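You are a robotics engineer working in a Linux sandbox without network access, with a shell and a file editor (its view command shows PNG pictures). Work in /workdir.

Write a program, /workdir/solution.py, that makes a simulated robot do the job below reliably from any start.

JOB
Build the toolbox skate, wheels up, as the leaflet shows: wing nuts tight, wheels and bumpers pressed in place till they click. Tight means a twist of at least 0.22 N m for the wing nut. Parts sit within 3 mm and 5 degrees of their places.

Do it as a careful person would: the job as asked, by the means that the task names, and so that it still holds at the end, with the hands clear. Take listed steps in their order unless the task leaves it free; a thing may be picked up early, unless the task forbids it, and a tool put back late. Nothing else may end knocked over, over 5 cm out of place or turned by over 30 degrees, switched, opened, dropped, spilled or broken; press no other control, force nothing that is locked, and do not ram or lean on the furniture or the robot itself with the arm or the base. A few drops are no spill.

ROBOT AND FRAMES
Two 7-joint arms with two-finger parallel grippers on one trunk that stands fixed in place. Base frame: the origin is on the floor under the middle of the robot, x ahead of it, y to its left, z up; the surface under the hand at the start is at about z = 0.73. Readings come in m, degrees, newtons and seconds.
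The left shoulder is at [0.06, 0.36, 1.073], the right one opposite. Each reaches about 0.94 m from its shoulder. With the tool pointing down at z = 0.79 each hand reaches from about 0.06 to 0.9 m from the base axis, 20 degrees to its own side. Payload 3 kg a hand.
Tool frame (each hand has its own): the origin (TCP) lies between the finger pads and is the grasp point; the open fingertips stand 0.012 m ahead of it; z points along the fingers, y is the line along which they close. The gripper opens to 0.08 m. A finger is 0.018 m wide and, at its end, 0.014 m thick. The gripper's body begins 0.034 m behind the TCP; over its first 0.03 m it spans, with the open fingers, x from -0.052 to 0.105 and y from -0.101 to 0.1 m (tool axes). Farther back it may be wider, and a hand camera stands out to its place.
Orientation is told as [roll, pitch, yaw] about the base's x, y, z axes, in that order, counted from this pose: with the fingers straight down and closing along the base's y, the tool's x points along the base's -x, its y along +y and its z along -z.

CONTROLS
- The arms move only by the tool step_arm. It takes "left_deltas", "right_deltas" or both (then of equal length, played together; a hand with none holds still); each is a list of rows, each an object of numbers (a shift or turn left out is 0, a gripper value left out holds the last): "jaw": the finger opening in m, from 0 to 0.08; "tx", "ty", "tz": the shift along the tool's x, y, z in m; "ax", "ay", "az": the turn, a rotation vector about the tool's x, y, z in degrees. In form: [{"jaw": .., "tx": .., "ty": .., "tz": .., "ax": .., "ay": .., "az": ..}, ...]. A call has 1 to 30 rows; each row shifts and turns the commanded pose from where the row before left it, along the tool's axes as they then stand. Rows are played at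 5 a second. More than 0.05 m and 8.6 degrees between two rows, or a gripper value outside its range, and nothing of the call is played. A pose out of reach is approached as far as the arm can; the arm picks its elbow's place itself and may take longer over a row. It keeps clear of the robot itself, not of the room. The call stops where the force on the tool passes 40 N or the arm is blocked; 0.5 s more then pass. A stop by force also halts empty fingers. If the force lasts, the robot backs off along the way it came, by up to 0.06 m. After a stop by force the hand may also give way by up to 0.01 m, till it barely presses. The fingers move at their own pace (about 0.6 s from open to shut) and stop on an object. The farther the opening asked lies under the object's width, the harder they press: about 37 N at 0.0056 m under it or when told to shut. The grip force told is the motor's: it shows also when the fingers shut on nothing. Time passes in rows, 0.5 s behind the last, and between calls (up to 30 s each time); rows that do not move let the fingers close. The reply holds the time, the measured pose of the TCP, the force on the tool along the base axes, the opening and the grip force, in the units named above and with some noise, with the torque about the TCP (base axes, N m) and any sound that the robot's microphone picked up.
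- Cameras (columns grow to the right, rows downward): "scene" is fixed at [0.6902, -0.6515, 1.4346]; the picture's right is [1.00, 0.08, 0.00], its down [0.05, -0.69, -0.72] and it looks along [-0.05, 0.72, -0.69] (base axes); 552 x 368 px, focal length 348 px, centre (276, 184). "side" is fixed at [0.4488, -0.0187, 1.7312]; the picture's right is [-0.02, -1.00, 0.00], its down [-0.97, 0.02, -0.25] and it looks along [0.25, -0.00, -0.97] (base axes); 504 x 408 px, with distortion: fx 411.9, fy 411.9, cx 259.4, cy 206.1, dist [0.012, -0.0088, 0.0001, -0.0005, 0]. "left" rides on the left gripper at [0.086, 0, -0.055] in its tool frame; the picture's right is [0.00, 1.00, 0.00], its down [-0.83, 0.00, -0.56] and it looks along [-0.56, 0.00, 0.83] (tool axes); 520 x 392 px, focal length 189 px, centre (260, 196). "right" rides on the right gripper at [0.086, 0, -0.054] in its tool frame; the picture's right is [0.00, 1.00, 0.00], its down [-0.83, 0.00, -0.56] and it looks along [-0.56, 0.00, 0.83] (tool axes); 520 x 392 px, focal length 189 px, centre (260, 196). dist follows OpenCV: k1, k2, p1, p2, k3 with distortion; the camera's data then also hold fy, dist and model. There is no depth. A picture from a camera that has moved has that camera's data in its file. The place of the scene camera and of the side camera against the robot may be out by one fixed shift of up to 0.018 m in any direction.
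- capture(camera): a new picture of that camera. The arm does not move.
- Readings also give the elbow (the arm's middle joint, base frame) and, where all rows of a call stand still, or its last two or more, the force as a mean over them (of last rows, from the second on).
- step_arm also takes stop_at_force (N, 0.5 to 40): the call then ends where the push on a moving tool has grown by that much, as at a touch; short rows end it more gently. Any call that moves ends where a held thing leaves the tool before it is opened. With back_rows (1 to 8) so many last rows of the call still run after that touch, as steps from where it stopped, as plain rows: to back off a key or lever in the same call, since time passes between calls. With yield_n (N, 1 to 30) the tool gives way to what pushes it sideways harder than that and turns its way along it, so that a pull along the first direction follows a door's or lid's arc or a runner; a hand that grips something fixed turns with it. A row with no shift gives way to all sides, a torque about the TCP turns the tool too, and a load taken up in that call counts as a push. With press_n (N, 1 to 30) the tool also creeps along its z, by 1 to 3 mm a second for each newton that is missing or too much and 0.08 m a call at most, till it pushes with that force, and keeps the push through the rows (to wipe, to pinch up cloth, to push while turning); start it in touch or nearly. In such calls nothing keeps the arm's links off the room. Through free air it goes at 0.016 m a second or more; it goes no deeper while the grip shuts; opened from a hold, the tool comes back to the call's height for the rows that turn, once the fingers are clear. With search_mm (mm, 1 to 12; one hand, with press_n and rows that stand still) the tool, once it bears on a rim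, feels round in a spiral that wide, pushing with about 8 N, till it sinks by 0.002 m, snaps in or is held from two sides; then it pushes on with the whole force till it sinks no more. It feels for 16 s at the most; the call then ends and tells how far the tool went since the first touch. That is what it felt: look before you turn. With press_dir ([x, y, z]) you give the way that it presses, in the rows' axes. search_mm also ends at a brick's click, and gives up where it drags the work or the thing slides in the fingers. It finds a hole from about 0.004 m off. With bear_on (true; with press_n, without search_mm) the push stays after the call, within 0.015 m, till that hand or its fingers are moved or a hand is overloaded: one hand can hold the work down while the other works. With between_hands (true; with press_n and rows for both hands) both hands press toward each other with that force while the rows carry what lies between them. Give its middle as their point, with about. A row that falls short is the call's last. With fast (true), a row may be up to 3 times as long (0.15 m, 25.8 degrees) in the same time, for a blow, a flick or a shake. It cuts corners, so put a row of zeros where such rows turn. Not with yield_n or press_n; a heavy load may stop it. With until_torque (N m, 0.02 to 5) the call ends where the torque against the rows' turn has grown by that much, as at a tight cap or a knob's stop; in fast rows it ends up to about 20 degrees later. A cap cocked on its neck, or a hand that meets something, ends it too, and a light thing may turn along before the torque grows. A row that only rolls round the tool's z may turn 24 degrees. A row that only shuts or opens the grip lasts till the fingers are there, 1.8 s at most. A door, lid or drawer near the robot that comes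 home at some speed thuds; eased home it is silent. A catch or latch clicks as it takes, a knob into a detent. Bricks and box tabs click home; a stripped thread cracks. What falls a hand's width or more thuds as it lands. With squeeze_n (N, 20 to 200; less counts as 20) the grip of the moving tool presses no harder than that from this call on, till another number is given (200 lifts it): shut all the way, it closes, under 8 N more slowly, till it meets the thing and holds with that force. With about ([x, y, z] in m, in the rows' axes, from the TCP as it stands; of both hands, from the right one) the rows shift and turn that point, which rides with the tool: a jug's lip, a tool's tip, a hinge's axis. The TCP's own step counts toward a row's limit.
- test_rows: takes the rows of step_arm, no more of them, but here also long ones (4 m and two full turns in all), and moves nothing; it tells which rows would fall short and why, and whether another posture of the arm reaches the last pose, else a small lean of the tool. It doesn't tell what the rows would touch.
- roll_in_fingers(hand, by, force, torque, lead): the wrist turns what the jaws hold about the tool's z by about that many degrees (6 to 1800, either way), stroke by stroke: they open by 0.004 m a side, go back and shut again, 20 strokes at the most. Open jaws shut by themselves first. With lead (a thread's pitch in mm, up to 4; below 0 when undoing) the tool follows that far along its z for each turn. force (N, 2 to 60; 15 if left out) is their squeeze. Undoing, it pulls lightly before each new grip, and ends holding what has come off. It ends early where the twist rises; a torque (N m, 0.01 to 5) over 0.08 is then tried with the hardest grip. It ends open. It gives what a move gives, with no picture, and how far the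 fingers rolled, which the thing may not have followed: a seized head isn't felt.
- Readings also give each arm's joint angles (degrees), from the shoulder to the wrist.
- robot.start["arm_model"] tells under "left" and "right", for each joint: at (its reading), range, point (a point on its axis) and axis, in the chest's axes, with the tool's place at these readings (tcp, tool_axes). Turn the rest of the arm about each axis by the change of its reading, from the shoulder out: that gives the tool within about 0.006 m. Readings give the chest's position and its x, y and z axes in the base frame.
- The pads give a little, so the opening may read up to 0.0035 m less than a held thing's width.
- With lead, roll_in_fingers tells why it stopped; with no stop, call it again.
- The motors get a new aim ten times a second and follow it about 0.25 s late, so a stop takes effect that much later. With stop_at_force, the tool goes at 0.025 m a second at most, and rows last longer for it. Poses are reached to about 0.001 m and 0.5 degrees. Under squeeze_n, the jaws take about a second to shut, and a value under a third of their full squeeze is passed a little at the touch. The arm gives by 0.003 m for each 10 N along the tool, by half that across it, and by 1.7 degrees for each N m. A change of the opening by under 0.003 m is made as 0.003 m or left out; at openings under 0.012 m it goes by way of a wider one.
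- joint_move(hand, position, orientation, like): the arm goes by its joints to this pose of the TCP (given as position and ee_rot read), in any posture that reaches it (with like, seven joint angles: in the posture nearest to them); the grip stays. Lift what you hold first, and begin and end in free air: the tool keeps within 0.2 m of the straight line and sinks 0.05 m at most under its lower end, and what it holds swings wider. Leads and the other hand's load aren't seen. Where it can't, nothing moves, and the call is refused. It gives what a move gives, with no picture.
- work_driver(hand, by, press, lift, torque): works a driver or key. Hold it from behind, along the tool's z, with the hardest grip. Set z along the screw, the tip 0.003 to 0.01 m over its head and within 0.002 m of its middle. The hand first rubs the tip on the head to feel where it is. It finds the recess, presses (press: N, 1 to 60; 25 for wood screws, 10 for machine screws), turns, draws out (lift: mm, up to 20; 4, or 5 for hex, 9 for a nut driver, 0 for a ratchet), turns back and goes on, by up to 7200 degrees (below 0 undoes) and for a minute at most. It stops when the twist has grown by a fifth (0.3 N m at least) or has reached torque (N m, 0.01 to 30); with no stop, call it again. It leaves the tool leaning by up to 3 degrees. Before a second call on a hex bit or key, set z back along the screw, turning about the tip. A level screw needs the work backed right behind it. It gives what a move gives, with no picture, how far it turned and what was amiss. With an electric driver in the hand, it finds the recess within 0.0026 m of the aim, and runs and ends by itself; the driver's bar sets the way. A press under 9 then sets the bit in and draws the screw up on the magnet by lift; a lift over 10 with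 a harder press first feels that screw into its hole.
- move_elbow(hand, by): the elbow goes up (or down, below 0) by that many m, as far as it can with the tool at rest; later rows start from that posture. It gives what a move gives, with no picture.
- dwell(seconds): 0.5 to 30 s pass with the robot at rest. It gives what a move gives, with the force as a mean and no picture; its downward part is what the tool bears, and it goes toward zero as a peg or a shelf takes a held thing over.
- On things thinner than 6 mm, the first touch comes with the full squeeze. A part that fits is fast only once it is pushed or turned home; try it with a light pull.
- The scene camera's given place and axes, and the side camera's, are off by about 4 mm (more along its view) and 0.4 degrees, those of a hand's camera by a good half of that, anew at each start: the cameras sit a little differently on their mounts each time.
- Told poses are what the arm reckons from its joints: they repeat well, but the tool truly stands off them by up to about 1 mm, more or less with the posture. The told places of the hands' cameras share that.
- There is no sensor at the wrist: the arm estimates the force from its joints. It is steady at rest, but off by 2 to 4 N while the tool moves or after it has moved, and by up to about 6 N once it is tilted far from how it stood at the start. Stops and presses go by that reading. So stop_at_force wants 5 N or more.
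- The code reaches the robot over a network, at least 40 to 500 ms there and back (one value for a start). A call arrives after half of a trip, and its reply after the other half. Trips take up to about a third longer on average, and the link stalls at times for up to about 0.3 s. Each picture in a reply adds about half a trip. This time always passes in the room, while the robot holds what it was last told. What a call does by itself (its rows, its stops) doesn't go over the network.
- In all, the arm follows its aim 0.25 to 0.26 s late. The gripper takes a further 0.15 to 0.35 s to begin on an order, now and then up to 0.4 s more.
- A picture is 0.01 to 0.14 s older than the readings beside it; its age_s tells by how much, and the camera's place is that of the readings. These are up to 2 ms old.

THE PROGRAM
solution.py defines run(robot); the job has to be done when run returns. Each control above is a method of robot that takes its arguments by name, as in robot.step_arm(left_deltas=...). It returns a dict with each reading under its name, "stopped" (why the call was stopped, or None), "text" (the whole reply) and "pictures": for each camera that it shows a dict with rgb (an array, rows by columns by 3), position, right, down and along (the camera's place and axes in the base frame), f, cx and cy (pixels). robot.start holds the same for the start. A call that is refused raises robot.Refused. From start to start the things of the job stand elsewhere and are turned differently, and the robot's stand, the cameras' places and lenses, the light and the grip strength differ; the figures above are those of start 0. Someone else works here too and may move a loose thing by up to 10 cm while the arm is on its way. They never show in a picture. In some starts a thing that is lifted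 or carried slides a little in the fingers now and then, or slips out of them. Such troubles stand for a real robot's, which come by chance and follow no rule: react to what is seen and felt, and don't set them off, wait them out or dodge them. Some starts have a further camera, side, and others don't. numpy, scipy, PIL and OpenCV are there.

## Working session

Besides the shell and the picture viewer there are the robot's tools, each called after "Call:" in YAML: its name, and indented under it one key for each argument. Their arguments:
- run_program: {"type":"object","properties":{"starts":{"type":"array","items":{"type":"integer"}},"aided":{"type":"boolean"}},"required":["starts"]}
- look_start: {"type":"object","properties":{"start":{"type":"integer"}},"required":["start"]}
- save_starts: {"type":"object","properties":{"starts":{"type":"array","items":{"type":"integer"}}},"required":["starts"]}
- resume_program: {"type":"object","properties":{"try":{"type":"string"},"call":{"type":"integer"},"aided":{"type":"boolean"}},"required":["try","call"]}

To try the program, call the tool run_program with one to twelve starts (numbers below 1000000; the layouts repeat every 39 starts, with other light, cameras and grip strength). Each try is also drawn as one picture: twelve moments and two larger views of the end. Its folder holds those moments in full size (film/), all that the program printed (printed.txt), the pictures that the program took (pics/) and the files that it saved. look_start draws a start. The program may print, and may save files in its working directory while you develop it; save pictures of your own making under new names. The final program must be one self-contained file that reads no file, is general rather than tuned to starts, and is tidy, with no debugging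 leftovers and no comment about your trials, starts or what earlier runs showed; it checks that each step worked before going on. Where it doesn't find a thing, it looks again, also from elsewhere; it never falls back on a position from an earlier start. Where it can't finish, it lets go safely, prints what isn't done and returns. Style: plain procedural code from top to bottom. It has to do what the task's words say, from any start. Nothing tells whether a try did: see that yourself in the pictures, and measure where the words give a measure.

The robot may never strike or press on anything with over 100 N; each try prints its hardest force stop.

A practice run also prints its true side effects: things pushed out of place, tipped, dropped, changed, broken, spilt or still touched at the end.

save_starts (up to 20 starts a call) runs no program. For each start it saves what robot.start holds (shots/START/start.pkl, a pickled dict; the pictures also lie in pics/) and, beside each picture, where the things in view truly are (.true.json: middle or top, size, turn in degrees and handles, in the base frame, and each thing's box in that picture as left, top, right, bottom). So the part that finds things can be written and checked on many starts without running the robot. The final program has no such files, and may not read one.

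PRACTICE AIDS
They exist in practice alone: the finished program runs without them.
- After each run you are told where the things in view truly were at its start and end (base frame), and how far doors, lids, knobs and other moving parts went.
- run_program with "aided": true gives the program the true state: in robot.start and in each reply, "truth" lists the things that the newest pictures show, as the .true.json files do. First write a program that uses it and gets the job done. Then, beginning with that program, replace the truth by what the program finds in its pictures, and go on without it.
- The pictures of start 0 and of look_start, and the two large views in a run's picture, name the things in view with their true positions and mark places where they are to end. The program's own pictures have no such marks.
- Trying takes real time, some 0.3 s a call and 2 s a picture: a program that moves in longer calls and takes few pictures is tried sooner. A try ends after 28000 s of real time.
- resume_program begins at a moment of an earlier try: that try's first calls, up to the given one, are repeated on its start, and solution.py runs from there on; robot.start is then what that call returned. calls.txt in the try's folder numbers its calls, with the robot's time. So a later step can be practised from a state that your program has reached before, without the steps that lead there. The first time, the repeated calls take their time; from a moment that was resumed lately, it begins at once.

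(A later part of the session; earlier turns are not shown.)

```bash
cd /workdir; wc -l src/*.py; cat w/build.sh; ls runs | tail -20
```

```text
  209 src/a_shapes.py
  260 src/b_vision.py
  261 src/c_find.py
  115 src/d_room.py
  362 src/e_move.py
  293 src/f_plan.py
  447 src/g_handle.py
   90 src/h_run.py
 2037 total
#!/bin/bash
# build.sh tail-files...
cd /workdir; cat src/[a-y]_*.py > solution.py
for f in "$@"; do cat $f >> solution.py; done
python3 -m py_compile solution.py && wc -l solution.py
040_start163
040_start166
040_start168
040_start170
040_start172
040_start175
041_start147
041_start153
041_start166
041_start170
041_start172
041_start175
042_start176
042_start177
042_start179
042_start181
042_start183
042_start185
042_start187
042_start190
```

```bash
cd /workdir; cat src/h_run.py
```

```text
# ---------------------------------------------------------------- the job

MOST_STEPS = 150
MOST_SEARCHES = 6


def put_aside():
    """Sets the held part down on the table, to take it afresh."""
    held = state["held"]
    plan = plan_set_down(held, held["hand"], {held["number"]: (0, None, None)}, mount_options(held["kind"]))
    if plan is None:
        raise Failed(f"no place to set the {held['kind']} down")
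    set_down(plan)


def put_down_here():
    """Lowers the held part onto whatever is under it, and lets go."""
    held = state["held"]
    hand, pose = held["hand"], held_pose()
    if holding(hand, held["width"]):
        move(hand, raised(tool(hand), TABLE - pose[2, 3]), 2 * MM, stop_at_force=6)
    state["lost"] = (held["kind"], pose[:3, 3])
    let_go(hand, held["opening"])


def run_errand(plan):
    part = plan["part"]
    note("PLAN", part["kind"], plan["hand"], plan["place"], plan["grip"], plan["cost"], middle_of(part["kind"], part["pose"]))
    try:
        take(plan)
        if not stays_fast(plan["hand"]):
            set_down(plan) if plan["place"] is None else mount(plan)
    except Failed:
        state["failures"].append((part["kind"], middle_of(part["kind"], part["pose"]), (plan["hand"], plan["grip"])))
        raise


def advance(kind):
    """Does the next thing that is needed to get a kind mounted."""
    held = state["held"]
    if held and holding(held["hand"], held["width"]) and held["tries"] < 2:
        held["tries"] += 1
        put_aside()
    elif held:
        put_down_here()
    elif state["deck lost"]:
        note("LOOK")
        state["searches"][kind] += 1
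        search(kind)
    elif state["lost"]:
        (lost, point), state["lost"] = state["lost"], None
        search(lost, np.r_[point[:2], TABLE + 0.01])
    else:
        plan = plan_next(kind) or (plan_clearing(kind) if state["searches"][kind] and not missing(kind) else None)
        if plan:
            run_errand(plan)
        else:
            note("LOOK")
            state["searches"][kind] += 1
            state["loose"] = [part for part in state["loose"] if part["kind"] != kind]
            search(kind)


def unfinished():
    return [kind for kind in KINDS if len(state["mounted"][kind]) < 4]


def run(robot):
    if not survey(begin(robot)):
        print("Not done: the deck was not found, so nothing is mounted.")
        return
    for _ in range(MOST_STEPS):
        if not unfinished() or state["searches"][unfinished()[0]] > MOST_SEARCHES:
            break
        try:
            advance(unfinished()[0])
        except Failed as trouble:
            note("FAILED", trouble)
            print(f"Trying again: {trouble}.")
    try:
        if state["held"]:
            put_down_here()
        for hand in HANDS:
            park(hand)
    except Failed as trouble:
        print(f"The hands may not be clear: {trouble}.")
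    for kind in unfinished():
        print(f"Not done: {4 - len(state['mounted'][kind])} of the 4 {kind}s are not mounted.")
```

```bash
cd /workdir; cat src/g_handle.py
```

```text
# ---------------------------------------------------------------- taking and setting down

def note(*words):
    pass


def shown(axes, p, expected):
    return np.r_[axes[:3, :3].T @ (p - expected)[:3, 3] / MM, Rotation.from_matrix((inv(axes) @ p @ inv(expected) @ axes)[:3, :3]).as_rotvec(degrees=True)]


def nearby(point, without=None, within=0.25):
    """The parts near a point, which may hide what lies behind them."""
    return [(kind, pose) for kind, pose in known_parts(without) if norm(middle_of(kind, pose) - point) < within]


def in_front(view, kind, pose, without=None):
    """A copy of the view without what stands between the camera and this part."""
    eye, middle = camera(view)[:3, 3], middle_of(kind, pose)
    foot = apply(pose, SHAPES[kind]["corners"])[:, 2].min()
    solids = [corners for other, at in nearby(middle, without) if norm(middle_of(other, at) - middle) > 5 * MM
              for corners in solids_at(other, at)
              if corners[:, 2].max() > foot + 2 * MM and norm(corners.mean(0) - eye) < norm(middle - eye)]
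    return dict(view, clear=view["clear"] & ~silhouette(view, solids, 2))


def refind(part, view):
    """Fits a loose part afresh in a near view. Tells whether it is still about where it was."""
    kind, pose = part["kind"], part["pose"]
    view = in_front(view, kind, pose, part)
    level = kind != "wheel" and tilt_of(squared(kind, pose)) < 2
    pivot = frame(middle_of(kind, pose))
    turned = [pivot @ frame(yaw=yaw) @ inv(pivot) @ pose for yaw in range(-12, 13, 4)]
    spread = (4, 4, 0.3, 0.3, 0.3, 6) if level else (4, 4, 0.7, 4, 4, 5)
    score, pose = best_fit(kind, turned, [view], 8, 1, spread, 2, kind != "fork")
    note("refind", kind, score, (middle_of(kind, pose) - middle_of(kind, part["pose"])) / MM, angle(pose, part["pose"]))
    if score > SURE:
        part.update(pose=pose, score=score)
    return score > SURE


def forget(part):
    """Strikes a part off the list; it is then looked for where it last was."""
    state["loose"] = [other for other in state["loose"] if other is not part]
    state["lost"] = (part["kind"], middle_of(part["kind"], part["pose"]))


def take(plan):
    """Hovers over the part, looks at it once more, and grips it."""
    hand, part, (_, pose, opening) = plan["hand"], plan["part"], plan["take"]
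    kind, choice = part["kind"], state["grips"][part["kind"]][plan["grip"]]
    room = make_room(things_about(part))
    least = min(clearance(hand, pose[None], hand_boxes(opening), room)[0] - 2.5 * MM, -0.5 * MM)
    travel(hand, backed(pose, 0.05), max(opening, 0.028))
    if not refind(part, look(hand)):
        forget(part)
        raise Failed(f"the {kind} is not where it was seen")
    poses = squared(kind, part["pose"]) @ SYMMETRIES[kind] @ choice["pose"]
    poses = poses[(angle(poses, pose) < 25) & (abs(poses[:, 2, 1]) < choice["slant"] + 0.03)]
    poses = poses[np.argsort(angle(poses, pose) + 30 * abs(poses[:, 2, 1]))]
    poses = poses[(clearance(hand, poses, hand_boxes(opening), room) > least) & (posture(hand, poses)[0] < FULL_STRETCH + 1 * MM)]
    if not len(poses):
        raise Failed(f"the grip does not suit the {kind} as it lies")
    pose = poses[0]
    if opening < 0.028:
        set_jaws(hand, opening)
    settle(hand, backed(pose, 0.05), 2.5 * MM)
    rows = rows_along(straight(tool(hand), backed(pose, 0.045), 0.005) + straight(backed(pose, 0.045), pose, 0.005)[1:])
    forget(part)
    if play(hand, rows, stop_at_force=10) and distance(tool(hand), pose) > 2 * MM:
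        note("met", (tool(hand) - pose)[:3, 3] / MM, state["reply"][hand + "_force"])
        move(hand, backed(pose, 0.05), 0.02)
        raise Failed(f"the fingers met something over the {kind}")
    settle(hand, pose, 1.3 * MM)
    if choice["dips"]:  # One wing's tip lies on the table, so the fingertips go right down to it.
        move(hand, raised(pose, -4 * MM), 0.5 * MM, stop_at_force=5)
    if set_jaws(hand, 0):
        set_jaws(hand, 0)
    note("grip", kind, opening_of(hand) / MM, state["reply"][hand + "_finger_force"], (tool(hand) - pose)[:3, 3] / MM)
    width = opening_of(hand) if choice["rough"] else choice["width"]
    if not holding(hand, width):
        let_go(hand, opening)
        raise Failed(f"the jaws missed the {kind}")
    state["lost"] = None
    state["held"] = dict(hand=hand, kind=kind, width=width, opening=opening, number=plan["grip"], grip=choice["held"],
                         rough=choice["rough"], tries=0, misses=0, hooked=0)


def held_pose():
    return tool(state["held"]["hand"]) @ inv(state["held"]["grip"])


def check_hold():
    held = state["held"]
    if not holding(held["hand"], held["width"]):
        raise Failed(f"the {held['kind']} has left the fingers")


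def measure_grip(view):
    """Measures how the held part sits in the fingers, since it may have slid or tipped. Tells whether it made it out."""
    check_hold()
    held = state["held"]
    kind, at = held["kind"], view["tool"]
    ahead = unit(np.cross(at[:3, 1], (0, 0, 1)))
    axes = np.eye(4)
    axes[:3, :3] = np.c_[ahead, at[:3, 1], np.cross(ahead, at[:3, 1])]
    squeeze = np.clip(1 - (view["opening"] + 1.5 * MM) / held["width"], 0, 0.2) if kind == "bumper" else 0
    squash = np.diag([1 + 0.25 * squeeze, 1 - squeeze, 1, 1])
    in_tool = inv(held["grip"]) @ squash
    view = in_front(view, kind, at @ in_tool)
    spin = 8 if kind == "wing nut" else 0.3
    depth = kind != "bumper"  # The size of squashed rubber in the picture says little of its distance.
    reaches = (5, 4, 3, 2, 1.5)
    spun = [in_tool @ frame(yaw=yaw) for yaw in (range(-36, 37, 12) if kind == "wing nut" else [0])]
    kept = [fit(kind, at @ start, [view], (2, 1, 0.5 * depth, 0.3, 0.7, spin), reaches, axes) for start in spun]
    score, pose = best_supported(kind, kept, [view], False)
    tipped = [at @ frame(pitch=pitch) @ start for start in spun for pitch in range(-42, 43, 6) if kind == "fork" or abs(pitch) < 25]
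    starts = match(kind, tipped, [view], patch(24 if kind == "fork" else 12, 1, np.array([ahead * depth, axes[:3, 2]])))[:3]
    slid = [fit(kind, start, [view], (3 * depth, 1, 3, 0.3, 6, spin), reaches, axes) for start in [pose] + starts]
    slid_score, slid_pose = best_supported(kind, slid, [view], False)
    note("in hand", kind, score, shown(axes, pose, at @ in_tool), slid_score, shown(axes, slid_pose, at @ in_tool))
    if slid_score > score + 0.06:
        score, pose = slid_score, slid_pose
    if score > 0.45:
        held["grip"] = squash @ inv(pose) @ at
    return score > 0.45


def aligned(kind, target, near):
    """The tool pose, nearest to a planned one, that brings the held part to the target."""
    turns = [frame(yaw=yaw) for yaw in np.arange(0, 360, 0.5)]
    if kind == "fork" or (kind == "wing nut" and tilt_of(target) > 5):
        turns = SYMMETRIES[kind]
    elif kind != "wing nut":
        turns += [frame(roll=180) @ turn for turn in turns]
    poses = target @ np.array(turns) @ state["held"]["grip"]
    return poses[angle(poses, near).argmin()]


def hangs_on(held):
    """Whether the part is still seen against one of the open fingers."""
    view = look(held["hand"])
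    aside = (view["opening"] - held["width"]) / 2
    poses = [view["tool"] @ frame((0, k * aside, 0)) @ inv(held["grip"]) for k in (1, -1)]
    score = best_fit(held["kind"], poses, [view], 4, 1, (2, 2, 2, 3, 3, 3), 2, False)[0]
    note("hangs", score)
    return score > 0.6


def pry_loose(hand, attempt):
    """Frees a pad that has caught on a fork: presses the fork on the table and turns the hand till it slips off."""
    axis, turns = (("az", (20, -40, 20)), ("ay", (-24, 24)), ("az", (-20, 40, -20)))[attempt % 3]
    set_jaws(hand, opening_of(hand) + 12 * MM)
    level = tool(hand)[2, 3]
    for degrees in turns:
        rows = [{axis: float(np.sign(degrees) * 4)}] * (abs(degrees) // 4)
        if play(hand, rows, press_n=18, press_dir=(-tool(hand)[2, :3]).tolist()) or tool(hand)[2, 3] < level - 4 * MM:
            return


def let_go(hand, opening):
    """Opens the jaws and draws the hand back. A fork that comes along on a finger is gripped again."""
    held, state["held"] = state["held"], None
    if held and held["hooked"]:
        pry_loose(hand, held["hooked"] - 1)
    rows = rows_along(straight(tool(hand), backed(tool(hand), 0.045), 0.015))
    play(hand, [{"jaw": float(min(opening, 0.08))}] + rows + [{}])
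    if held and held["kind"] == "fork" and hangs_on(held):
        set_jaws(hand, 0)
        state["held"] = dict(held, hooked=held["hooked"] + 1, tries=0)
        raise Failed("the fork stayed on a finger")


def lower(hand, goal, beyond, force, step=1 * MM):
    """Goes down toward a pose, and a little beyond, till it bears. Tells how far over the pose it then is."""
    move(hand, raised(goal, -beyond), step, stop_at_force=force)
    if state["held"]:
        check_hold()
    return tool(hand)[2, 3] - goal[2, 3]


def resists_pull(hand, by):
    """Pulls upward with about 2 N for each mm. Tells whether the held part stays down, and eases off if so."""
    low = tool(hand)
    stopped = move(hand, raised(low, by), 2 * MM)
    check_hold()
    note("pulled", (tool(hand) - low)[2, 3] / MM, state["reply"][hand + "_force"])
    stays = tool(hand)[2, 3] - low[2, 3] < 1.5 * MM
    if stays and not stopped:
        move(hand, raised(tool(hand), -by), 4 * MM)
    return stays


def set_down(plan):
    """Lowers the held part onto the table and lets go. If it lies other than planned, it is looked for."""
    hand, held, (_, planned, opening) = plan["hand"], state["held"], plan["put"]
    kind, room = held["kind"], make_room(things_about())
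    travel(hand, over_things(planned[None], hand_boxes(opening, held), room, 0.016)[0])
    if not held["rough"]:
        measure_grip(look(hand))
    goal = aligned(kind, plan["release"], planned)
    able = (not held["rough"] and np.isfinite(strain(hand, goal[None])[0])
            and clearance(hand, goal[None], hand_boxes(opening), room)[0] > -2 * MM)
    goal = goal if able else planned
    settle(hand, over_things(goal[None], hand_boxes(opening, held), room, 0.009)[0], 2 * MM)
    over = lower(hand, goal, 5 * MM, 5, 1 * MM)
    note("set down", kind, able, over / MM)
    let_go(hand, max(opening, opening_of(hand) + 7 * MM))
    state["moves"] += 1
    state["failures"] = [failure for failure in state["failures"] if norm(failure[1] - middle_of(kind, plan["rest"])) > 0.04]
    if able and abs(over) < 6 * MM and not held["hooked"]:
        state["loose"].append(dict(kind=kind, pose=plan["rest"], score=1))
    else:
        state["lost"] = (kind, middle_of(kind, plan["rest"]))


# ---------------------------------------------------------------- mounting

THREAD_PITCH = 1.25 * MM
WING_ROOM = 42 * MM
TIGHT = 0.62  # N m as read: the twist asked for, and the most that the reading is off by
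ENTRY = {"fork": 13.5 * MM, "wing nut": 10 * MM, "wheel": 12.5 * MM, "bumper": 12.3 * MM}
TOP = {"wheel": 25 * MM, "bumper": 7 * MM}  # over the middle of the parts that click


def deck_seen(view):
    """The deck as it lies against this hand here; the arm's own small errors change with its posture."""
    things = nearby(view["tool"][:3, 3], within=0.4)
    if state["held"]:
        things.append((state["held"]["kind"], view["tool"] @ inv(state["held"]["grip"])))
    view = hiding(view, things)
    deck = fit("deck", state["deck"], [view], (2, 2, 0.4, 0.05, 0.05, 0.2))
    score = edge_support(view, "deck", deck)[0]
    if score < 0.6:  # It may have been pushed.
        turned = [state["deck"] @ frame(yaw=yaw) for yaw in range(-8, 9, 2)]
        pushed = best_fit("deck", turned, [view], 20, 2, (4, 4, 0.4, 0.05, 0.05, 2), 3, False)[1]
        note("deck pushed?", score, edge_support(view, "deck", pushed)[0], (inv(state["deck"]) @ pushed)[:3, 3] / MM, angle(pushed, state["deck"]))
        if edge_support(view, "deck", pushed)[0] > max(score + 0.15, 0.5):
            state["deck"] = pushed
            return pushed
    note("deck", edge_support(view, "deck", deck), (inv(state["deck"]) @ deck)[:3, 3] / MM)
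    if score < 0.28:
        state["deck lost"] = True
        raise Failed("the deck is not where it was seen")
    return deck if score > 0.35 else state["deck"]


def aim(plan):
    """Hovers over the place and sights part and deck. Gives the tool's pose with the part seated."""
    hand, kind = plan["hand"], state["held"]["kind"]
    hover = 0.04 if kind == "wheel" else ENTRY[kind] + SAG[kind] + 0.012
    goal = aligned(kind, state["deck"] @ PLACES[kind][plan["place"]], plan["put"][1])
    if distance(tool(hand), goal) > hover + 0.01 or angle(tool(hand), goal) > 10:
        travel(hand, raised(goal, hover))
    for _ in range(3):
        settle(hand, raised(goal, hover), 2.5 * MM)
        view = look(hand)
        if not measure_grip(view) and (kind == "fork" or state["held"]["misses"]):
            raise Failed(f"the {kind} is not made out in the fingers")
        before, goal = goal, aligned(kind, deck_seen(view) @ PLACES[kind][plan["place"]], plan["put"][1])
        askew = kind == "wing nut" and (tilt_of(goal) < 172 or norm(inv(state["held"]["grip"])[:2, 3]) > 5 * MM)
        gap = clearance(hand, goal[None], hand_boxes(state["held"]["width"]), make_room(things_about()))[0]
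        if askew or gap < -2.5 * MM or angle(goal, plan["put"][1]) > 35:
            raise Failed(f"the {kind} has slid too far in the fingers")
        if distance(before, goal) < 4 * MM and angle(before, goal) < 4:
            break
    settle(hand, raised(goal, hover if kind == "wheel" else ENTRY[kind] + 4 * MM), 0.6 * MM)
    return goal


def feel_in(hand, goal, force=10):
    """Feels round for the hole from where the part bears. Gives the goal as that has shifted it."""
    play(hand, [{}], press_n=force, search_mm=3, press_dir=(-tool(hand)[2, :3]).tolist())
    note("search", (tool(hand) - goal)[:3, 3] / MM, state["reply"]["stopped"], state["heard"])
    check_hold()
    return shifted(goal, (tool(hand) - goal)[:3, 3] * (1, 1, 0))


def seat_fork(hand, goal):
    over = lower(hand, goal, 4 * MM, 9, 2 * MM)
    note("fork over", over / MM)
    for _ in range(2):
        if over > 2.5 * MM:
            goal = feel_in(hand, goal)
            over = tool(hand)[2, 3] - goal[2, 3]
    return over < 2.5 * MM


def clicked():
    return "snap" in state["heard"] or "click" in state["heard"]


def push_home(hand, kind, place):
    """Pushes a part that rests on its catch down with the shut fingertips, till it clicks."""
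    part = deck_seen(look(hand)) @ PLACES[kind][place]
    goal = tool(hand)
    tip = np.array([-9 * np.clip(goal[2, 0] / 0.1, -1, 1), 0, 12]) * MM
    goal[:3, 3] = part[:3, 3] + (0, 0, TOP[kind]) - goal[:3, :3] @ tip
    set_jaws(hand, 0)
    settle(hand, raised(goal, ENTRY[kind] + 3 * MM), 1 * MM)
    for force in (8, 26, 33, 38):
        if not clicked():
            over = lower(hand, goal, 16 * MM, force, 1 * MM)
            note("push", force, over / MM, state["heard"], state["reply"][hand + "_force"], state["reply"]["stopped"])
    move(hand, raised(goal, 0.035), 0.015)
    set_jaws(hand, 0.05)


def press_in(hand, goal):
    if not clicked():
        over = lower(hand, goal, 12 * MM, 22, 1.5 * MM)
        note("press", over / MM, state["heard"], state["reply"][hand + "_force"])
    return clicked() or tool(hand)[2, 3] - goal[2, 3] < 8 * MM


def seat_wheel(hand, goal):
    for force, step in ((8, 3 * MM), (12, 1.5 * MM)):
        over = lower(hand, goal, 0, force, step)
        note("wheel over", over / MM)
        if over < 8 * MM:
            return press_in(hand, goal)
    return False


def seat_bumper(hand, goal):
    over = lower(hand, goal, 0, 13, 1.5 * MM)
    note("bumper over", over / MM, opening_of(hand) / MM)
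    if over > 6 * MM and not clicked():
        goal = feel_in(hand, goal, 13)
    return (clicked() or tool(hand)[2, 3] - goal[2, 3] < 6 * MM) and press_in(hand, goal)


def turned_about(pose, centre, degrees):
    """The pose turned clockwise, as seen from above, about a vertical line."""
    return frame(centre, yaw=-degrees) @ frame(-centre) @ pose


def turn_rows(degrees, pace):
    count = int(np.ceil(abs(degrees) / pace))
    return [{"az": float(degrees / count)}] * count


def tighten(hand, stud):
    """Runs a started nut down in half turns, in the middle of the wrist's range, till it resists the twist."""
    seat = state["deck"] @ PLACES["wing nut"][0]
    height = np.clip(held_pose()[2, 3] - seat[2, 3], 0, 8 * MM)
    spin = state["reply"][hand + "_joint angles"][6] - np.mean(state["spin range"][hand])
    last = yaw_of(tool(hand)) - 90 - spin * state["spin sense"][hand]
    level = (seat @ GRIPS["wing nut"][0]["pose"])[2, 3] + height
    play(hand, [{"jaw": WING_ROOM}, {"tz": -3 * MM}, {}])
    settle(hand, frame(np.r_[stud[:2], level], yaw=yaw_of(tool(hand)) + 180) @ DOWN, 0.6 * MM)
    for _ in range(24):
        left = (yaw_of(tool(hand)) - last + 90) % 360 - 90
        rows = [{"jaw": WING_ROOM}]
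        if left < 60:
            sink = float(np.clip(height, 0, THREAD_PITCH / 2))
            rows += turn_rows(-180, 22.5) + [{"tz": sink}]
            left, height = left + 180, height - sink
        play(hand, rows + [{"jaw": 0}])
        if not 10 * MM < opening_of(hand) < 38 * MM:
            break
        stopped = play(hand, turn_rows(left, 22.5 if height > 2.5 * MM else 8), until_torque=0.5)
        note("stroke", left, height / MM, state["reply"][hand + "_torque"][2], opening_of(hand) / MM, state["reply"][hand + "_force"], bool(stopped))
        for _ in range(6 if stopped else 0):
            if state["reply"][hand + "_torque"][2] < TIGHT:
                play(hand, turn_rows(8, 4) + [{}] * 2)
                note("tight", state["reply"][hand + "_torque"][2])
        if state["reply"][hand + "_torque"][2] >= TIGHT:
            return
    let_go(hand, WING_ROOM)
    state["lost"] = ("wing nut", stud)
    raise Failed("the wing nut did not get tight")


def seat_nut(hand, goal):
    """Sets the nut on its stud and gives it half a turn; if a light pull then finds it caught, tightens it."""
    over = lower(hand, goal, -5 * MM, 6)
    note("nut over", over / MM)
    if over > 9.8 * MM and state["held"]["misses"]:
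        feel_in(hand, goal, 8)
    start, stud = tool(hand), held_pose()[:3, 3]
    stopped = play(hand, rows_along([turned_about(start, stud, degrees) for degrees in np.linspace(0, 180, 24)]), press_n=6)
    low = tool(hand)
    note("nut turned", stopped, (low[2, 3] - goal[2, 3]) / MM, state["reply"][hand + "_force"])
    if not resists_pull(hand, 8 * MM):
        play(hand, [{"tz": -0.015}] + turn_rows(-max(angle(start, low), 1), 22.5))
        return False
    tighten(hand, (start + low)[:3, 3] / 2 if angle(start, low) > 170 else stud)
    return True


def shows_seated(view, kind, place):
    target = deck_seen(view) @ PLACES[kind][place]
    poses = target @ SPINS[:12 if kind == "wing nut" else 1]
    score, pose = best_fit(kind, poses, [in_front(view, kind, target)], 9, 1, (4, 4, 0, 0, 0, 8), 2, False)
    note("seat", kind, score, (pose - target)[:3, 3] / MM)
    return score > 0.45 and distance(pose, target) < 3 * MM


def mount(plan):
    """Brings the held part to its place, seats it, lets go and checks it in a picture."""
    hand, kind, place = plan["hand"], state["held"]["kind"], plan["place"]
    seat = {"fork": seat_fork, "wing nut": seat_nut, "wheel": seat_wheel, "bumper": seat_bumper}[kind]
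    for _ in range(3):
        goal = aim(plan)
        state["heard"] = ""
        if seat(hand, goal):
            break
        state["held"]["misses"] += 1
        move(hand, raised(goal, 0.03), 0.01)
    else:
        raise Failed(f"the {kind} did not go in")
    let_go(hand, plan["put"][2])
    point = middle_of(kind, state["deck"] @ PLACES[kind][place])
    state["lost"] = (kind, point)
    if kind in TOP and not clicked():
        push_home(hand, kind, place)
        if not clicked():
            raise Failed(f"the {kind} did not click")
    state["mounted"][kind].append(place)
    try:
        if not (shows_seated(look(hand), kind, place)
                or any(shows_seated(view, kind, place) for view in views_of(point, 0.1, 2))):
            raise Failed(f"the {kind} does not sit in its place")
    except Failed:
        state["mounted"][kind].remove(place)
        raise
    state.update(lost=None, moves=0)


def stays_fast(hand):
    """A part taken from about its place may be fast there already; if so, it is finished there and left."""
    held = state["held"]
    kind, pose = held["kind"], held_pose()
    for place in set(range(4)) - set(state["mounted"][kind]):
        off = (pose - state["deck"] @ PLACES[kind][place])[:3, 3]
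        if norm(off[:2]) < 4 * MM and off[2] < ENTRY[kind] and resists_pull(hand, (8 if kind == "wing nut" else 4) * MM):
            if kind == "wing nut":
                tighten(hand, pose[:3, 3])
            let_go(hand, max(held["opening"], WING_ROOM))
            if kind in TOP:
                state["heard"] = ""
                push_home(hand, kind, place)
            state["mounted"][kind].append(place)
            return True
    return False
```

```bash
cd /workdir; cat src/f_plan.py
```

```text
# ---------------------------------------------------------------- choosing grips

def grip(centre, width, tilt=0, closing=0, back=0, mounts=False, base=np.eye(4)):
    """The tool's pose on a part: closing along its y, or turned from there, and tilted about that line."""
    pose = base @ frame(np.array(centre) * MM, pitch=tilt, yaw=closing) @ DOWN @ frame((0, 0, -back * MM))
    return dict(pose=pose, held=pose, width=width * MM, span=width * MM, mounts=mounts, slant=0.35, rough=False, dips=False)


def tip_depth(tilt):
    """How far under the TCP the tilted fingers end (mm)."""
    return 12 * np.cos(np.radians(tilt)) + 9 * abs(np.sin(np.radians(tilt)))


def low_grip(width, tilt, closing=0, mounts=False, base=np.eye(4)):
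    """A grip with the fingertips just over the part's foot."""
    return grip((0, 0, tip_depth(tilt) + 2.5), width, tilt, closing, 0, mounts, base)


def leaning_grip(tilt, closing, lean):
    """A grip on a fork's cheeks from one side, for more reach; the fork rights itself as the jaws shut."""
    straight_on = grip((0, 0, 20), 36, tilt, closing, mounts=True)
    pose = frame((0, 0, 24.5 * MM), roll=lean) @ frame(pitch=tilt, yaw=closing) @ DOWN
    return dict(straight_on, pose=pose, span=42 * MM)


TILTS = (0, 8, -8, 16, -16, 24, -24, 32, -32, 40, -40, 48, -48)
GRIPS = {
    # By the cheeks, under their slots unless it takes more reach, and by the tail of a fork that lies on its side.
    "fork": [grip((0, 0, 19.5), 36, tilt, closing, 4.5 * (abs(tilt) > 35), abs(tilt) < 35) for closing in (0, 180) for tilt in TILTS]
    + [leaning_grip(tilt, closing, lean) for closing in (0, 180) for tilt in (0, 16, -16) for lean in (15, -15)]
    + [dict(grip((0, 0, 0), 3.5, 0, closing, base=frame((-0.042, 0.013 * side, 1.75 * MM), roll=-90 * side)),
            span=8 * MM, slant=0.6) for side in (1, -1) for closing in (0, 180)],
    # By the hub, by the wing tips, askew so that the jaws turn it, and across a nut on its side, however it rolls.
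    "wing nut": [low_grip(17, tilt, 0, tilt == 0) for tilt in TILTS] + [low_grip(35, tilt, 90) for tilt in TILTS]
    + [dict(low_grip(17, tilt), pose=low_grip(17, tilt, closing)["pose"], span=26 * MM)
       for tilt in TILTS[:1] + TILTS[5:] for closing in (15, -15, 30, -30, 45, -45)]
    + [dict(grip((0, tip_depth(90 - tilt) - 6.8, 11), 35, k * tilt, k * 90), rough=True, dips=True)
       for tilt in (70, 80, 90) for k in (1, -1)],
    # By the sides over the axle, and across the tread.
    "wheel": [grip((0, 0, 22.5), 23, closing=90, mounts=True, base=frame(pitch=90))]
    + [grip((0, 0, 0), 50, tilt, 0, 3, abs(tilt) > 75) for tilt in TILTS + (53, -53, 58, -58, 68, -68, 80, -80, 90)],
    # Across the rim, from a face and from the side.
    "bumper": [low_grip(34, tilt, 0, abs(tilt) < 35, frame((0, 0, -7 * MM))) for tilt in TILTS + (56, -56)]
    + [grip((0, 0, 0), 34, 90)],
}

# How to let go of a part: (cost, pose at that moment, pose it falls into, turns about the vertical).
# A cost of 20 or more means that it has to be turned over further.
RELEASES = {
    "fork": [(0, resting("fork"), resting("fork"), range(0, 360, 45))]
    + [(2, resting("fork", roll=55 * k, height=7), resting("fork"), range(0, 360, 90)) for k in (1, -1)]
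    + [(6, resting("fork", pitch=55 * k), resting("fork"), range(0, 360, 90)) for k in (1, -1)],
    "wing nut": [(0, resting("wing nut"), resting("wing nut"), range(0, 180, 45))]
    + [(cost, resting("wing nut", roll=roll), resting("wing nut"), range(0, 360, 60)) for cost, roll in ((2, 30), (4, 39))]
    + [(20, resting("wing nut", roll=90), resting("wing nut", roll=90), range(0, 360, 60))],
    "wheel": [(cost, resting("wheel", pitch=pitch), resting("wheel", pitch=pitch), yaws)
              for cost, pitch, yaws in ((0, 90, range(0, 180, 30)), (20, 0, [0]))],
    "bumper": [(cost, resting("bumper", pitch=pitch), resting("bumper", pitch=pitch), yaws)
               for cost, pitch, yaws in ((0, 0, [0]), (20, 90, range(0, 180, 45)))],
}


def backed(pose, by):
    """The tool's pose on its way in: higher, with the pads staying in their planes."""
    return shifted(pose, unit((0, 0, 1) - pose[:3, 1] * pose[2, 1]) * by)


def squared(kind, pose):
    """The same part with its frame chosen, and small errors removed, so that the jaws can close level."""
    if kind in ("wheel", "bumper") and pose[2, 2] < 0:
        pose = pose @ frame(roll=180)
    tilt, heading = tilt_of(pose), np.degrees(np.arctan2(pose[1, 2], pose[0, 2]))
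    if kind == "wing nut" and 65 < tilt < 115:
        return frame(pose[:3, 3], roll=90, yaw=heading + 90)
    if kind in ("fork", "wing nut"):
        return frame(pose[:3, 3], yaw=yaw_of(pose)) if tilt < 4 else pose
    tilt = next((level for level in (0, 90) if abs(tilt - level) < 5), tilt)
    return frame(pose[:3, 3], pitch=tilt, yaw=heading if tilt else 0)


def grip_options(hand, kind, pose, room, among=None, purpose="take"):
    """For each grip with which the hand can take, put or mount a part at this pose: (cost, tool pose, jaw opening)."""
    threading = purpose == "mount" and kind == "wing nut"
    turned = pose @ (SPINS if threading else SYMMETRIES[kind])
    spin_now = state["reply"][hand + "_joint angles"][6]
    options = {}
    for number in range(len(GRIPS[kind])) if among is None else among:
        choice = state["grips"][kind][number]
        if purpose == "mount" and not choice["mounts"]:
            continue
        poses = turned @ choice["pose" if purpose == "take" else "held"]
        poses = poses[(poses[:, 2, 2] < -0.5) & (abs(poses[:, 2, 1]) < choice["slant"])]
        if not len(poses):
            continue
        spin = posture(hand, poses)[3]
        costs = (strain(hand, poses) + (180 - tilt_of(poses)) / (20 if purpose == "mount" else 30)
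                 + 8 * np.minimum(abs(poses[:, 2, 1]), 0.35) + abs(spin - spin_now) / 400)
        if threading:
            middle = spin - 90 * state["spin sense"][hand]
            costs += strain(hand, poses @ frame(yaw=180)) + ((middle - np.mean(state["spin range"][hand])) / 40) ** 2
        for i in np.argsort(costs):
            if costs[i] >= options.get(number, (np.inf,))[0]:
                break
            for spare, extra in ((12 * MM, 0), (7 * MM, 0.7)):
                opening = min(choice["span" if purpose == "take" else "width"] + spare, 0.08)
                way_in = [backed(poses[i], back) for back in ((0, 0.015, 0.03) if abs(poses[i, 2, 1]) > 0.05 else (0,))]
                gap = clearance(hand, np.array(way_in), hand_boxes(opening), room).min()
                cost = costs[i] + extra + max(5 * MM - gap, 0) / (2.5 * MM)
                if gap > 0.5 * MM and cost < options.get(number, (np.inf,))[0]:
                    options[number] = (cost, poses[i], opening)
                if gap > 3 * MM or gap < -3 * MM:
                    break
    return options


def free_spots(kind, room):
    """Places on the bare table, the roomiest and handiest first."""
    bare = state["table"] & (room["heights"] < TABLE + 1 * MM)
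    free = cv2.distanceTransform(bare.astype(np.uint8), cv2.DIST_L2, 5) * CELL
    handy = norm((GRID - (state["deck"][0, 3] - 0.16, state["deck"][1, 3] / 2)) * (1, 0.6), axis=2)
    merit = (1 + np.minimum(free, 0.11) - 0.25 * handy) * (free > (0.07 if kind == "fork" else 0.05))
    return peaks(merit, 14, 55, 0.5)


def plan_set_down(part, hand, takes, mounts):
    """Where to set a part down with one of the grips in takes, so that it is best taken again."""
    kind = part["kind"]
    room = make_room(things_about(part))
    spots = free_spots(kind, room)
    best = None
    for rank, release, rest, yaws in RELEASES[kind]:
        for order, (x, y) in enumerate(spots):
            if best and best["cost"] < rank + 0.25 * order + 3:
                break
            for yaw in yaws:
                place = frame((x, y, 0), yaw=yaw)
                puts = grip_options(hand, kind, place @ release, room, takes, "put")
                if not puts:
                    continue
                number = min(puts, key=lambda n: puts[n][0] + takes[n][0])
                cost = rank + 0.25 * order + puts[number][0] + takes[number][0]
                if best and cost > best["cost"]:
                    continue
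                cost += onward_cost(kind, place @ rest, room, mounts) if rank < 20 else upending_cost(kind, place @ rest, room)
                if not best or cost < best["cost"]:
                    best = dict(cost=cost, part=part, hand=hand, grip=number, take=takes[number], put=puts[number],
                                place=None, release=place @ release, rest=place @ rest)
    return best


def onward_cost(kind, pose, room, mounts):
    """What it costs to take a part from here and mount it."""
    costs = [15]
    for hand in HANDS:
        places = [options for (own, _), options in mounts.items() if own == hand]
        takes = grip_options(hand, kind, pose, room, {number for options in places for number in options})
        costs += [takes[n][0] + options[n][0] for options in places for n in options if n in takes]
    return min(costs)


def upending_cost(kind, pose, room):
    """What it costs to take a part from here with a grip tilted enough to turn it over."""
    steep = [n for n, choice in enumerate(GRIPS[kind]) if choice["dips"] or 0.55 < abs(choice["pose"][2, 2]) < 0.7]
    return min([15] + [option[0] for hand in HANDS for option in grip_options(hand, kind, pose, room, steep).values()])


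def mount_options(kind):
    room = make_room(things_about())
    return {(hand, place): grip_options(hand, kind, state["deck"] @ PLACES[kind][place], room, purpose="mount")
            for hand in HANDS for place in range(4) if place not in state["mounted"][kind]}


# Points by which a part can be pinched (mm).
PINCH_POINTS = {"fork": np.vstack([box((-8, 8), (-16.4, 16.4), (24, 33)), box((-60, -35), (-10, 10), [1.75])]),
                "wing nut": np.array([(0, 0, 6), (13, 0, 13), (-13, 0, 13)]),
                "wheel": box([0], [0], (-4, 4)), "bumper": box([0], [0], (-3, 3))}


def body_points(kind):
    """Points on a part's edges and all through it."""
    body = SHAPES[kind]
    grid = box(*(np.arange(low + 1 * MM, high, 3 * MM) for low, high in zip(body["corners"].min(0), body["corners"].max(0))))
    depth = np.min([(grid @ planes[:, :3].T + planes[:, 3]).max(1) for planes in body["planes"]], axis=0)
    points = np.vstack([body["samples"][:, :3], grid[(depth < 0) & (depth > -3 * MM)]])
    return points[np.unique(np.rint(points / (4 * MM)), axis=0, return_index=True)[1]]


def rate_pinches(hand, part, room, values):
    """Costs and tool poses of pinches. Each is given as tilt, lean, heading, the place of its pinch point
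    between the jaws and their opening (mm), and the number of that point."""
    kind = part["kind"]
    _, lean, _, x, y, z, opening, number = values.T
    points = PINCH_POINTS[kind][number.astype(int)]
    poses = np.tile(np.eye(4), (len(values), 1, 1))
    poses[:, :3, :3] = Rotation.from_euler("yxz", values[:, :3], degrees=True).as_matrix() @ DOWN[:3, :3]
    poses[:, :3, 3] = apply(part["pose"], points * MM) - (poses[:, :3, :3] @ values[:, 3:6, None])[..., 0] * MM
    costs = (strain(hand, poses) + (180 - tilt_of(poses)) / 30 + abs(lean) / 20 + (x / 5) ** 2 + abs(y) / 10
             + (np.maximum(z - 2, 0) / 5) ** 2 + opening / 80)
    _, closing, along = (part["pose"][:3, :3].T @ poses[:, :3, :3]).transpose(2, 1, 0)
    costs += 5 * abs(closing[2]) * norm(closing[:2], axis=0)
    if kind in ("fork", "wing nut"):
        costs += 4 * abs(closing[0] * closing[1]) + 20 * np.maximum(along[2] - 0.2, 0)
    if kind == "fork":  # It is taken by the faces of its sheet: the slanted edges would squeeze it out.
        costs[abs(np.where(points[:, 2] < 5, closing[2], closing[1])) < 0.74] = np.inf
    costs[(abs(x) > 7) | (abs(y) > opening / 2 - 2) | (z > 9.5) | (z < -6) | (opening > 80) | (opening < 14)
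          | (abs(lean) > 33) | (tilt_of(poses) < 120)] = np.inf
    body = apply(part["pose"], body_points(kind))
    costs[np.flatnonzero(np.isfinite(costs))[2500:]] = np.inf
    for i in np.flatnonzero(np.isfinite(costs)):
        boxes = hand_boxes(opening[i] * MM)
        on_way_in = np.vstack([apply(inv(backed(poses[i], back)), body) for back in (0, 0.012, 0.024)])
        gaps = np.array([box_gaps(boxes[:5], on_way_in).min(), clearance(hand, poses[i][None], boxes, room)[0]])
        costs[i] += np.maximum(4.5 * MM - gaps, 0).sum() / (1.5 * MM) + 100 * (gaps < (1 * MM, -8 * MM)).any()
    return costs, poses


def plan_pinch(part, mounts):
    """For a part that no usual grip suits: a rough pinch, found by a random search, to set it down in the open."""
    kind, room = part["kind"], make_room(things_about(part))
    chance = np.random.default_rng(len(state["failures"]) + state["searches"][kind])
    low, high = np.array([(-56, -33, 0, -6, -22, -4, 18, 0), (56, 33, 360, 6, 22, 9, 80, len(PINCH_POINTS[kind]))])
    for hand in sorted(HANDS, key=lambda hand: norm(state["shoulder"][hand] - part["pose"][:3, 3])):
        values = chance.uniform(low, high, (60000, 8))
        for spread in np.linspace(0.15, 0.02, 20):
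            best = values[np.argsort(rate_pinches(hand, part, room, values)[0])[:25]]
            near = np.repeat(best, 14, axis=0) + chance.normal(size=(350, 8)) * spread * (110, 50, 110, 12, 44, 13, 50, 0)
            values = np.vstack([best, near])
        cost, pose, opening = min(zip(*rate_pinches(hand, part, room, values), values[:, 6] * MM), key=lambda pinch: pinch[0])
        if cost < 100:
            on_part = inv(squared(kind, part["pose"])) @ pose
            state["grips"][kind].append(dict(grip((0, 0, 0), opening / MM - 9), pose=on_part, held=on_part, slant=0.6, rough=True))
            plan = plan_set_down(part, hand, {len(state["grips"][kind]) - 1: (cost, pose, opening)}, mounts)
            if plan:
                return plan
    return None


def plan_among(parts, mounts):
    """The best errand with one of these parts: straight to a place, or else to a better spot on the table."""
    direct, indirect = [], []
    for part in parts:
        room, failed = make_room(things_about(part)), failures_at(part)
        for hand in HANDS:
            takes = {n: (cost + 3 * failed.count((hand, n)), *rest) for n, (cost, *rest)
                     in grip_options(hand, part["kind"], squared(part["kind"], part["pose"]), room).items()}
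            extra = 2 * len(failed) + 20 * max(0.45 - part["score"], 0) + 0.5 * parked(hand)
            if takes:
                indirect.append((min(option[0] for option in takes.values()) + extra, extra, part, hand, takes))
            for (own, place), puts in mounts.items():
                sole = not mounts[HANDS[hand == "left"], place]
                way = distance(part["pose"], state["deck"] @ PLACES[part["kind"]][place])
                direct += [dict(cost=takes[n][0] + puts[n][0] + extra - 1.5 * sole + 2 * way, part=part, hand=hand, grip=n,
                                take=takes[n], put=puts[n], place=place) for n in puts if own == hand and n in takes]
    best = min(direct, key=lambda plan: plan["cost"], default=None)
    detour = 3.5 + 2 * max(state["moves"] - 1, 0)
    for least, extra, part, hand, takes in sorted(indirect, key=lambda item: item[0])[:3]:
        if not best or best["cost"] > least + detour + 2:
            plan = plan_set_down(part, hand, takes, mounts)
            if plan and (not best or plan["cost"] + extra + detour < best["cost"]):
                best = dict(plan, cost=plan["cost"] + extra + detour)
    return best


def plan_next(kind):
    """The next errand for a kind. Parts that fell on the deck come first, as they may be in the way;
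    then far parts, while the arms can still reach low over the deck."""
    mounts = mount_options(kind)
    parts = [part for part in state["loose"] if part["kind"] == kind]
    fresh = [part for part in parts if len(failures_at(part)) < 3]
    fallen = [part for part in fresh if over_deck(middle_of(kind, part["pose"]), 0)]
    far = [part for part in fresh if all(norm((part["pose"][:3, 3] - state["shoulder"][hand])[:2]) > 0.8 for hand in HANDS)]
    for some in (fallen, far, fresh, parts) if any(mounts.values()) else ():
        plan = plan_among(some, mounts) if some is not parts else None
        for part in some:
            plan = plan or plan_pinch(part, mounts)
        if plan:
            return plan
    return None


def plan_clearing(kind):
    """An errand that takes a loose part of another kind out of the way of this kind's parts and places."""
    points = [middle_of(kind, part["pose"]) for part in state["loose"] if part["kind"] == kind]
    points += [(state["deck"] @ PLACES[kind][i])[:3, 3] for i in range(4) if i not in state["mounted"][kind]]
    others = [(norm(points - middle_of(part["kind"], part["pose"]), axis=1).min(), part)
              for part in state["loose"] if part["kind"] != kind]
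    for apart, part in sorted(others, key=lambda item: item[0]):
        plan = apart < 0.09 and (plan_among([part], {}) or plan_pinch(part, {}))
        if plan:
            return plan
    return None
```

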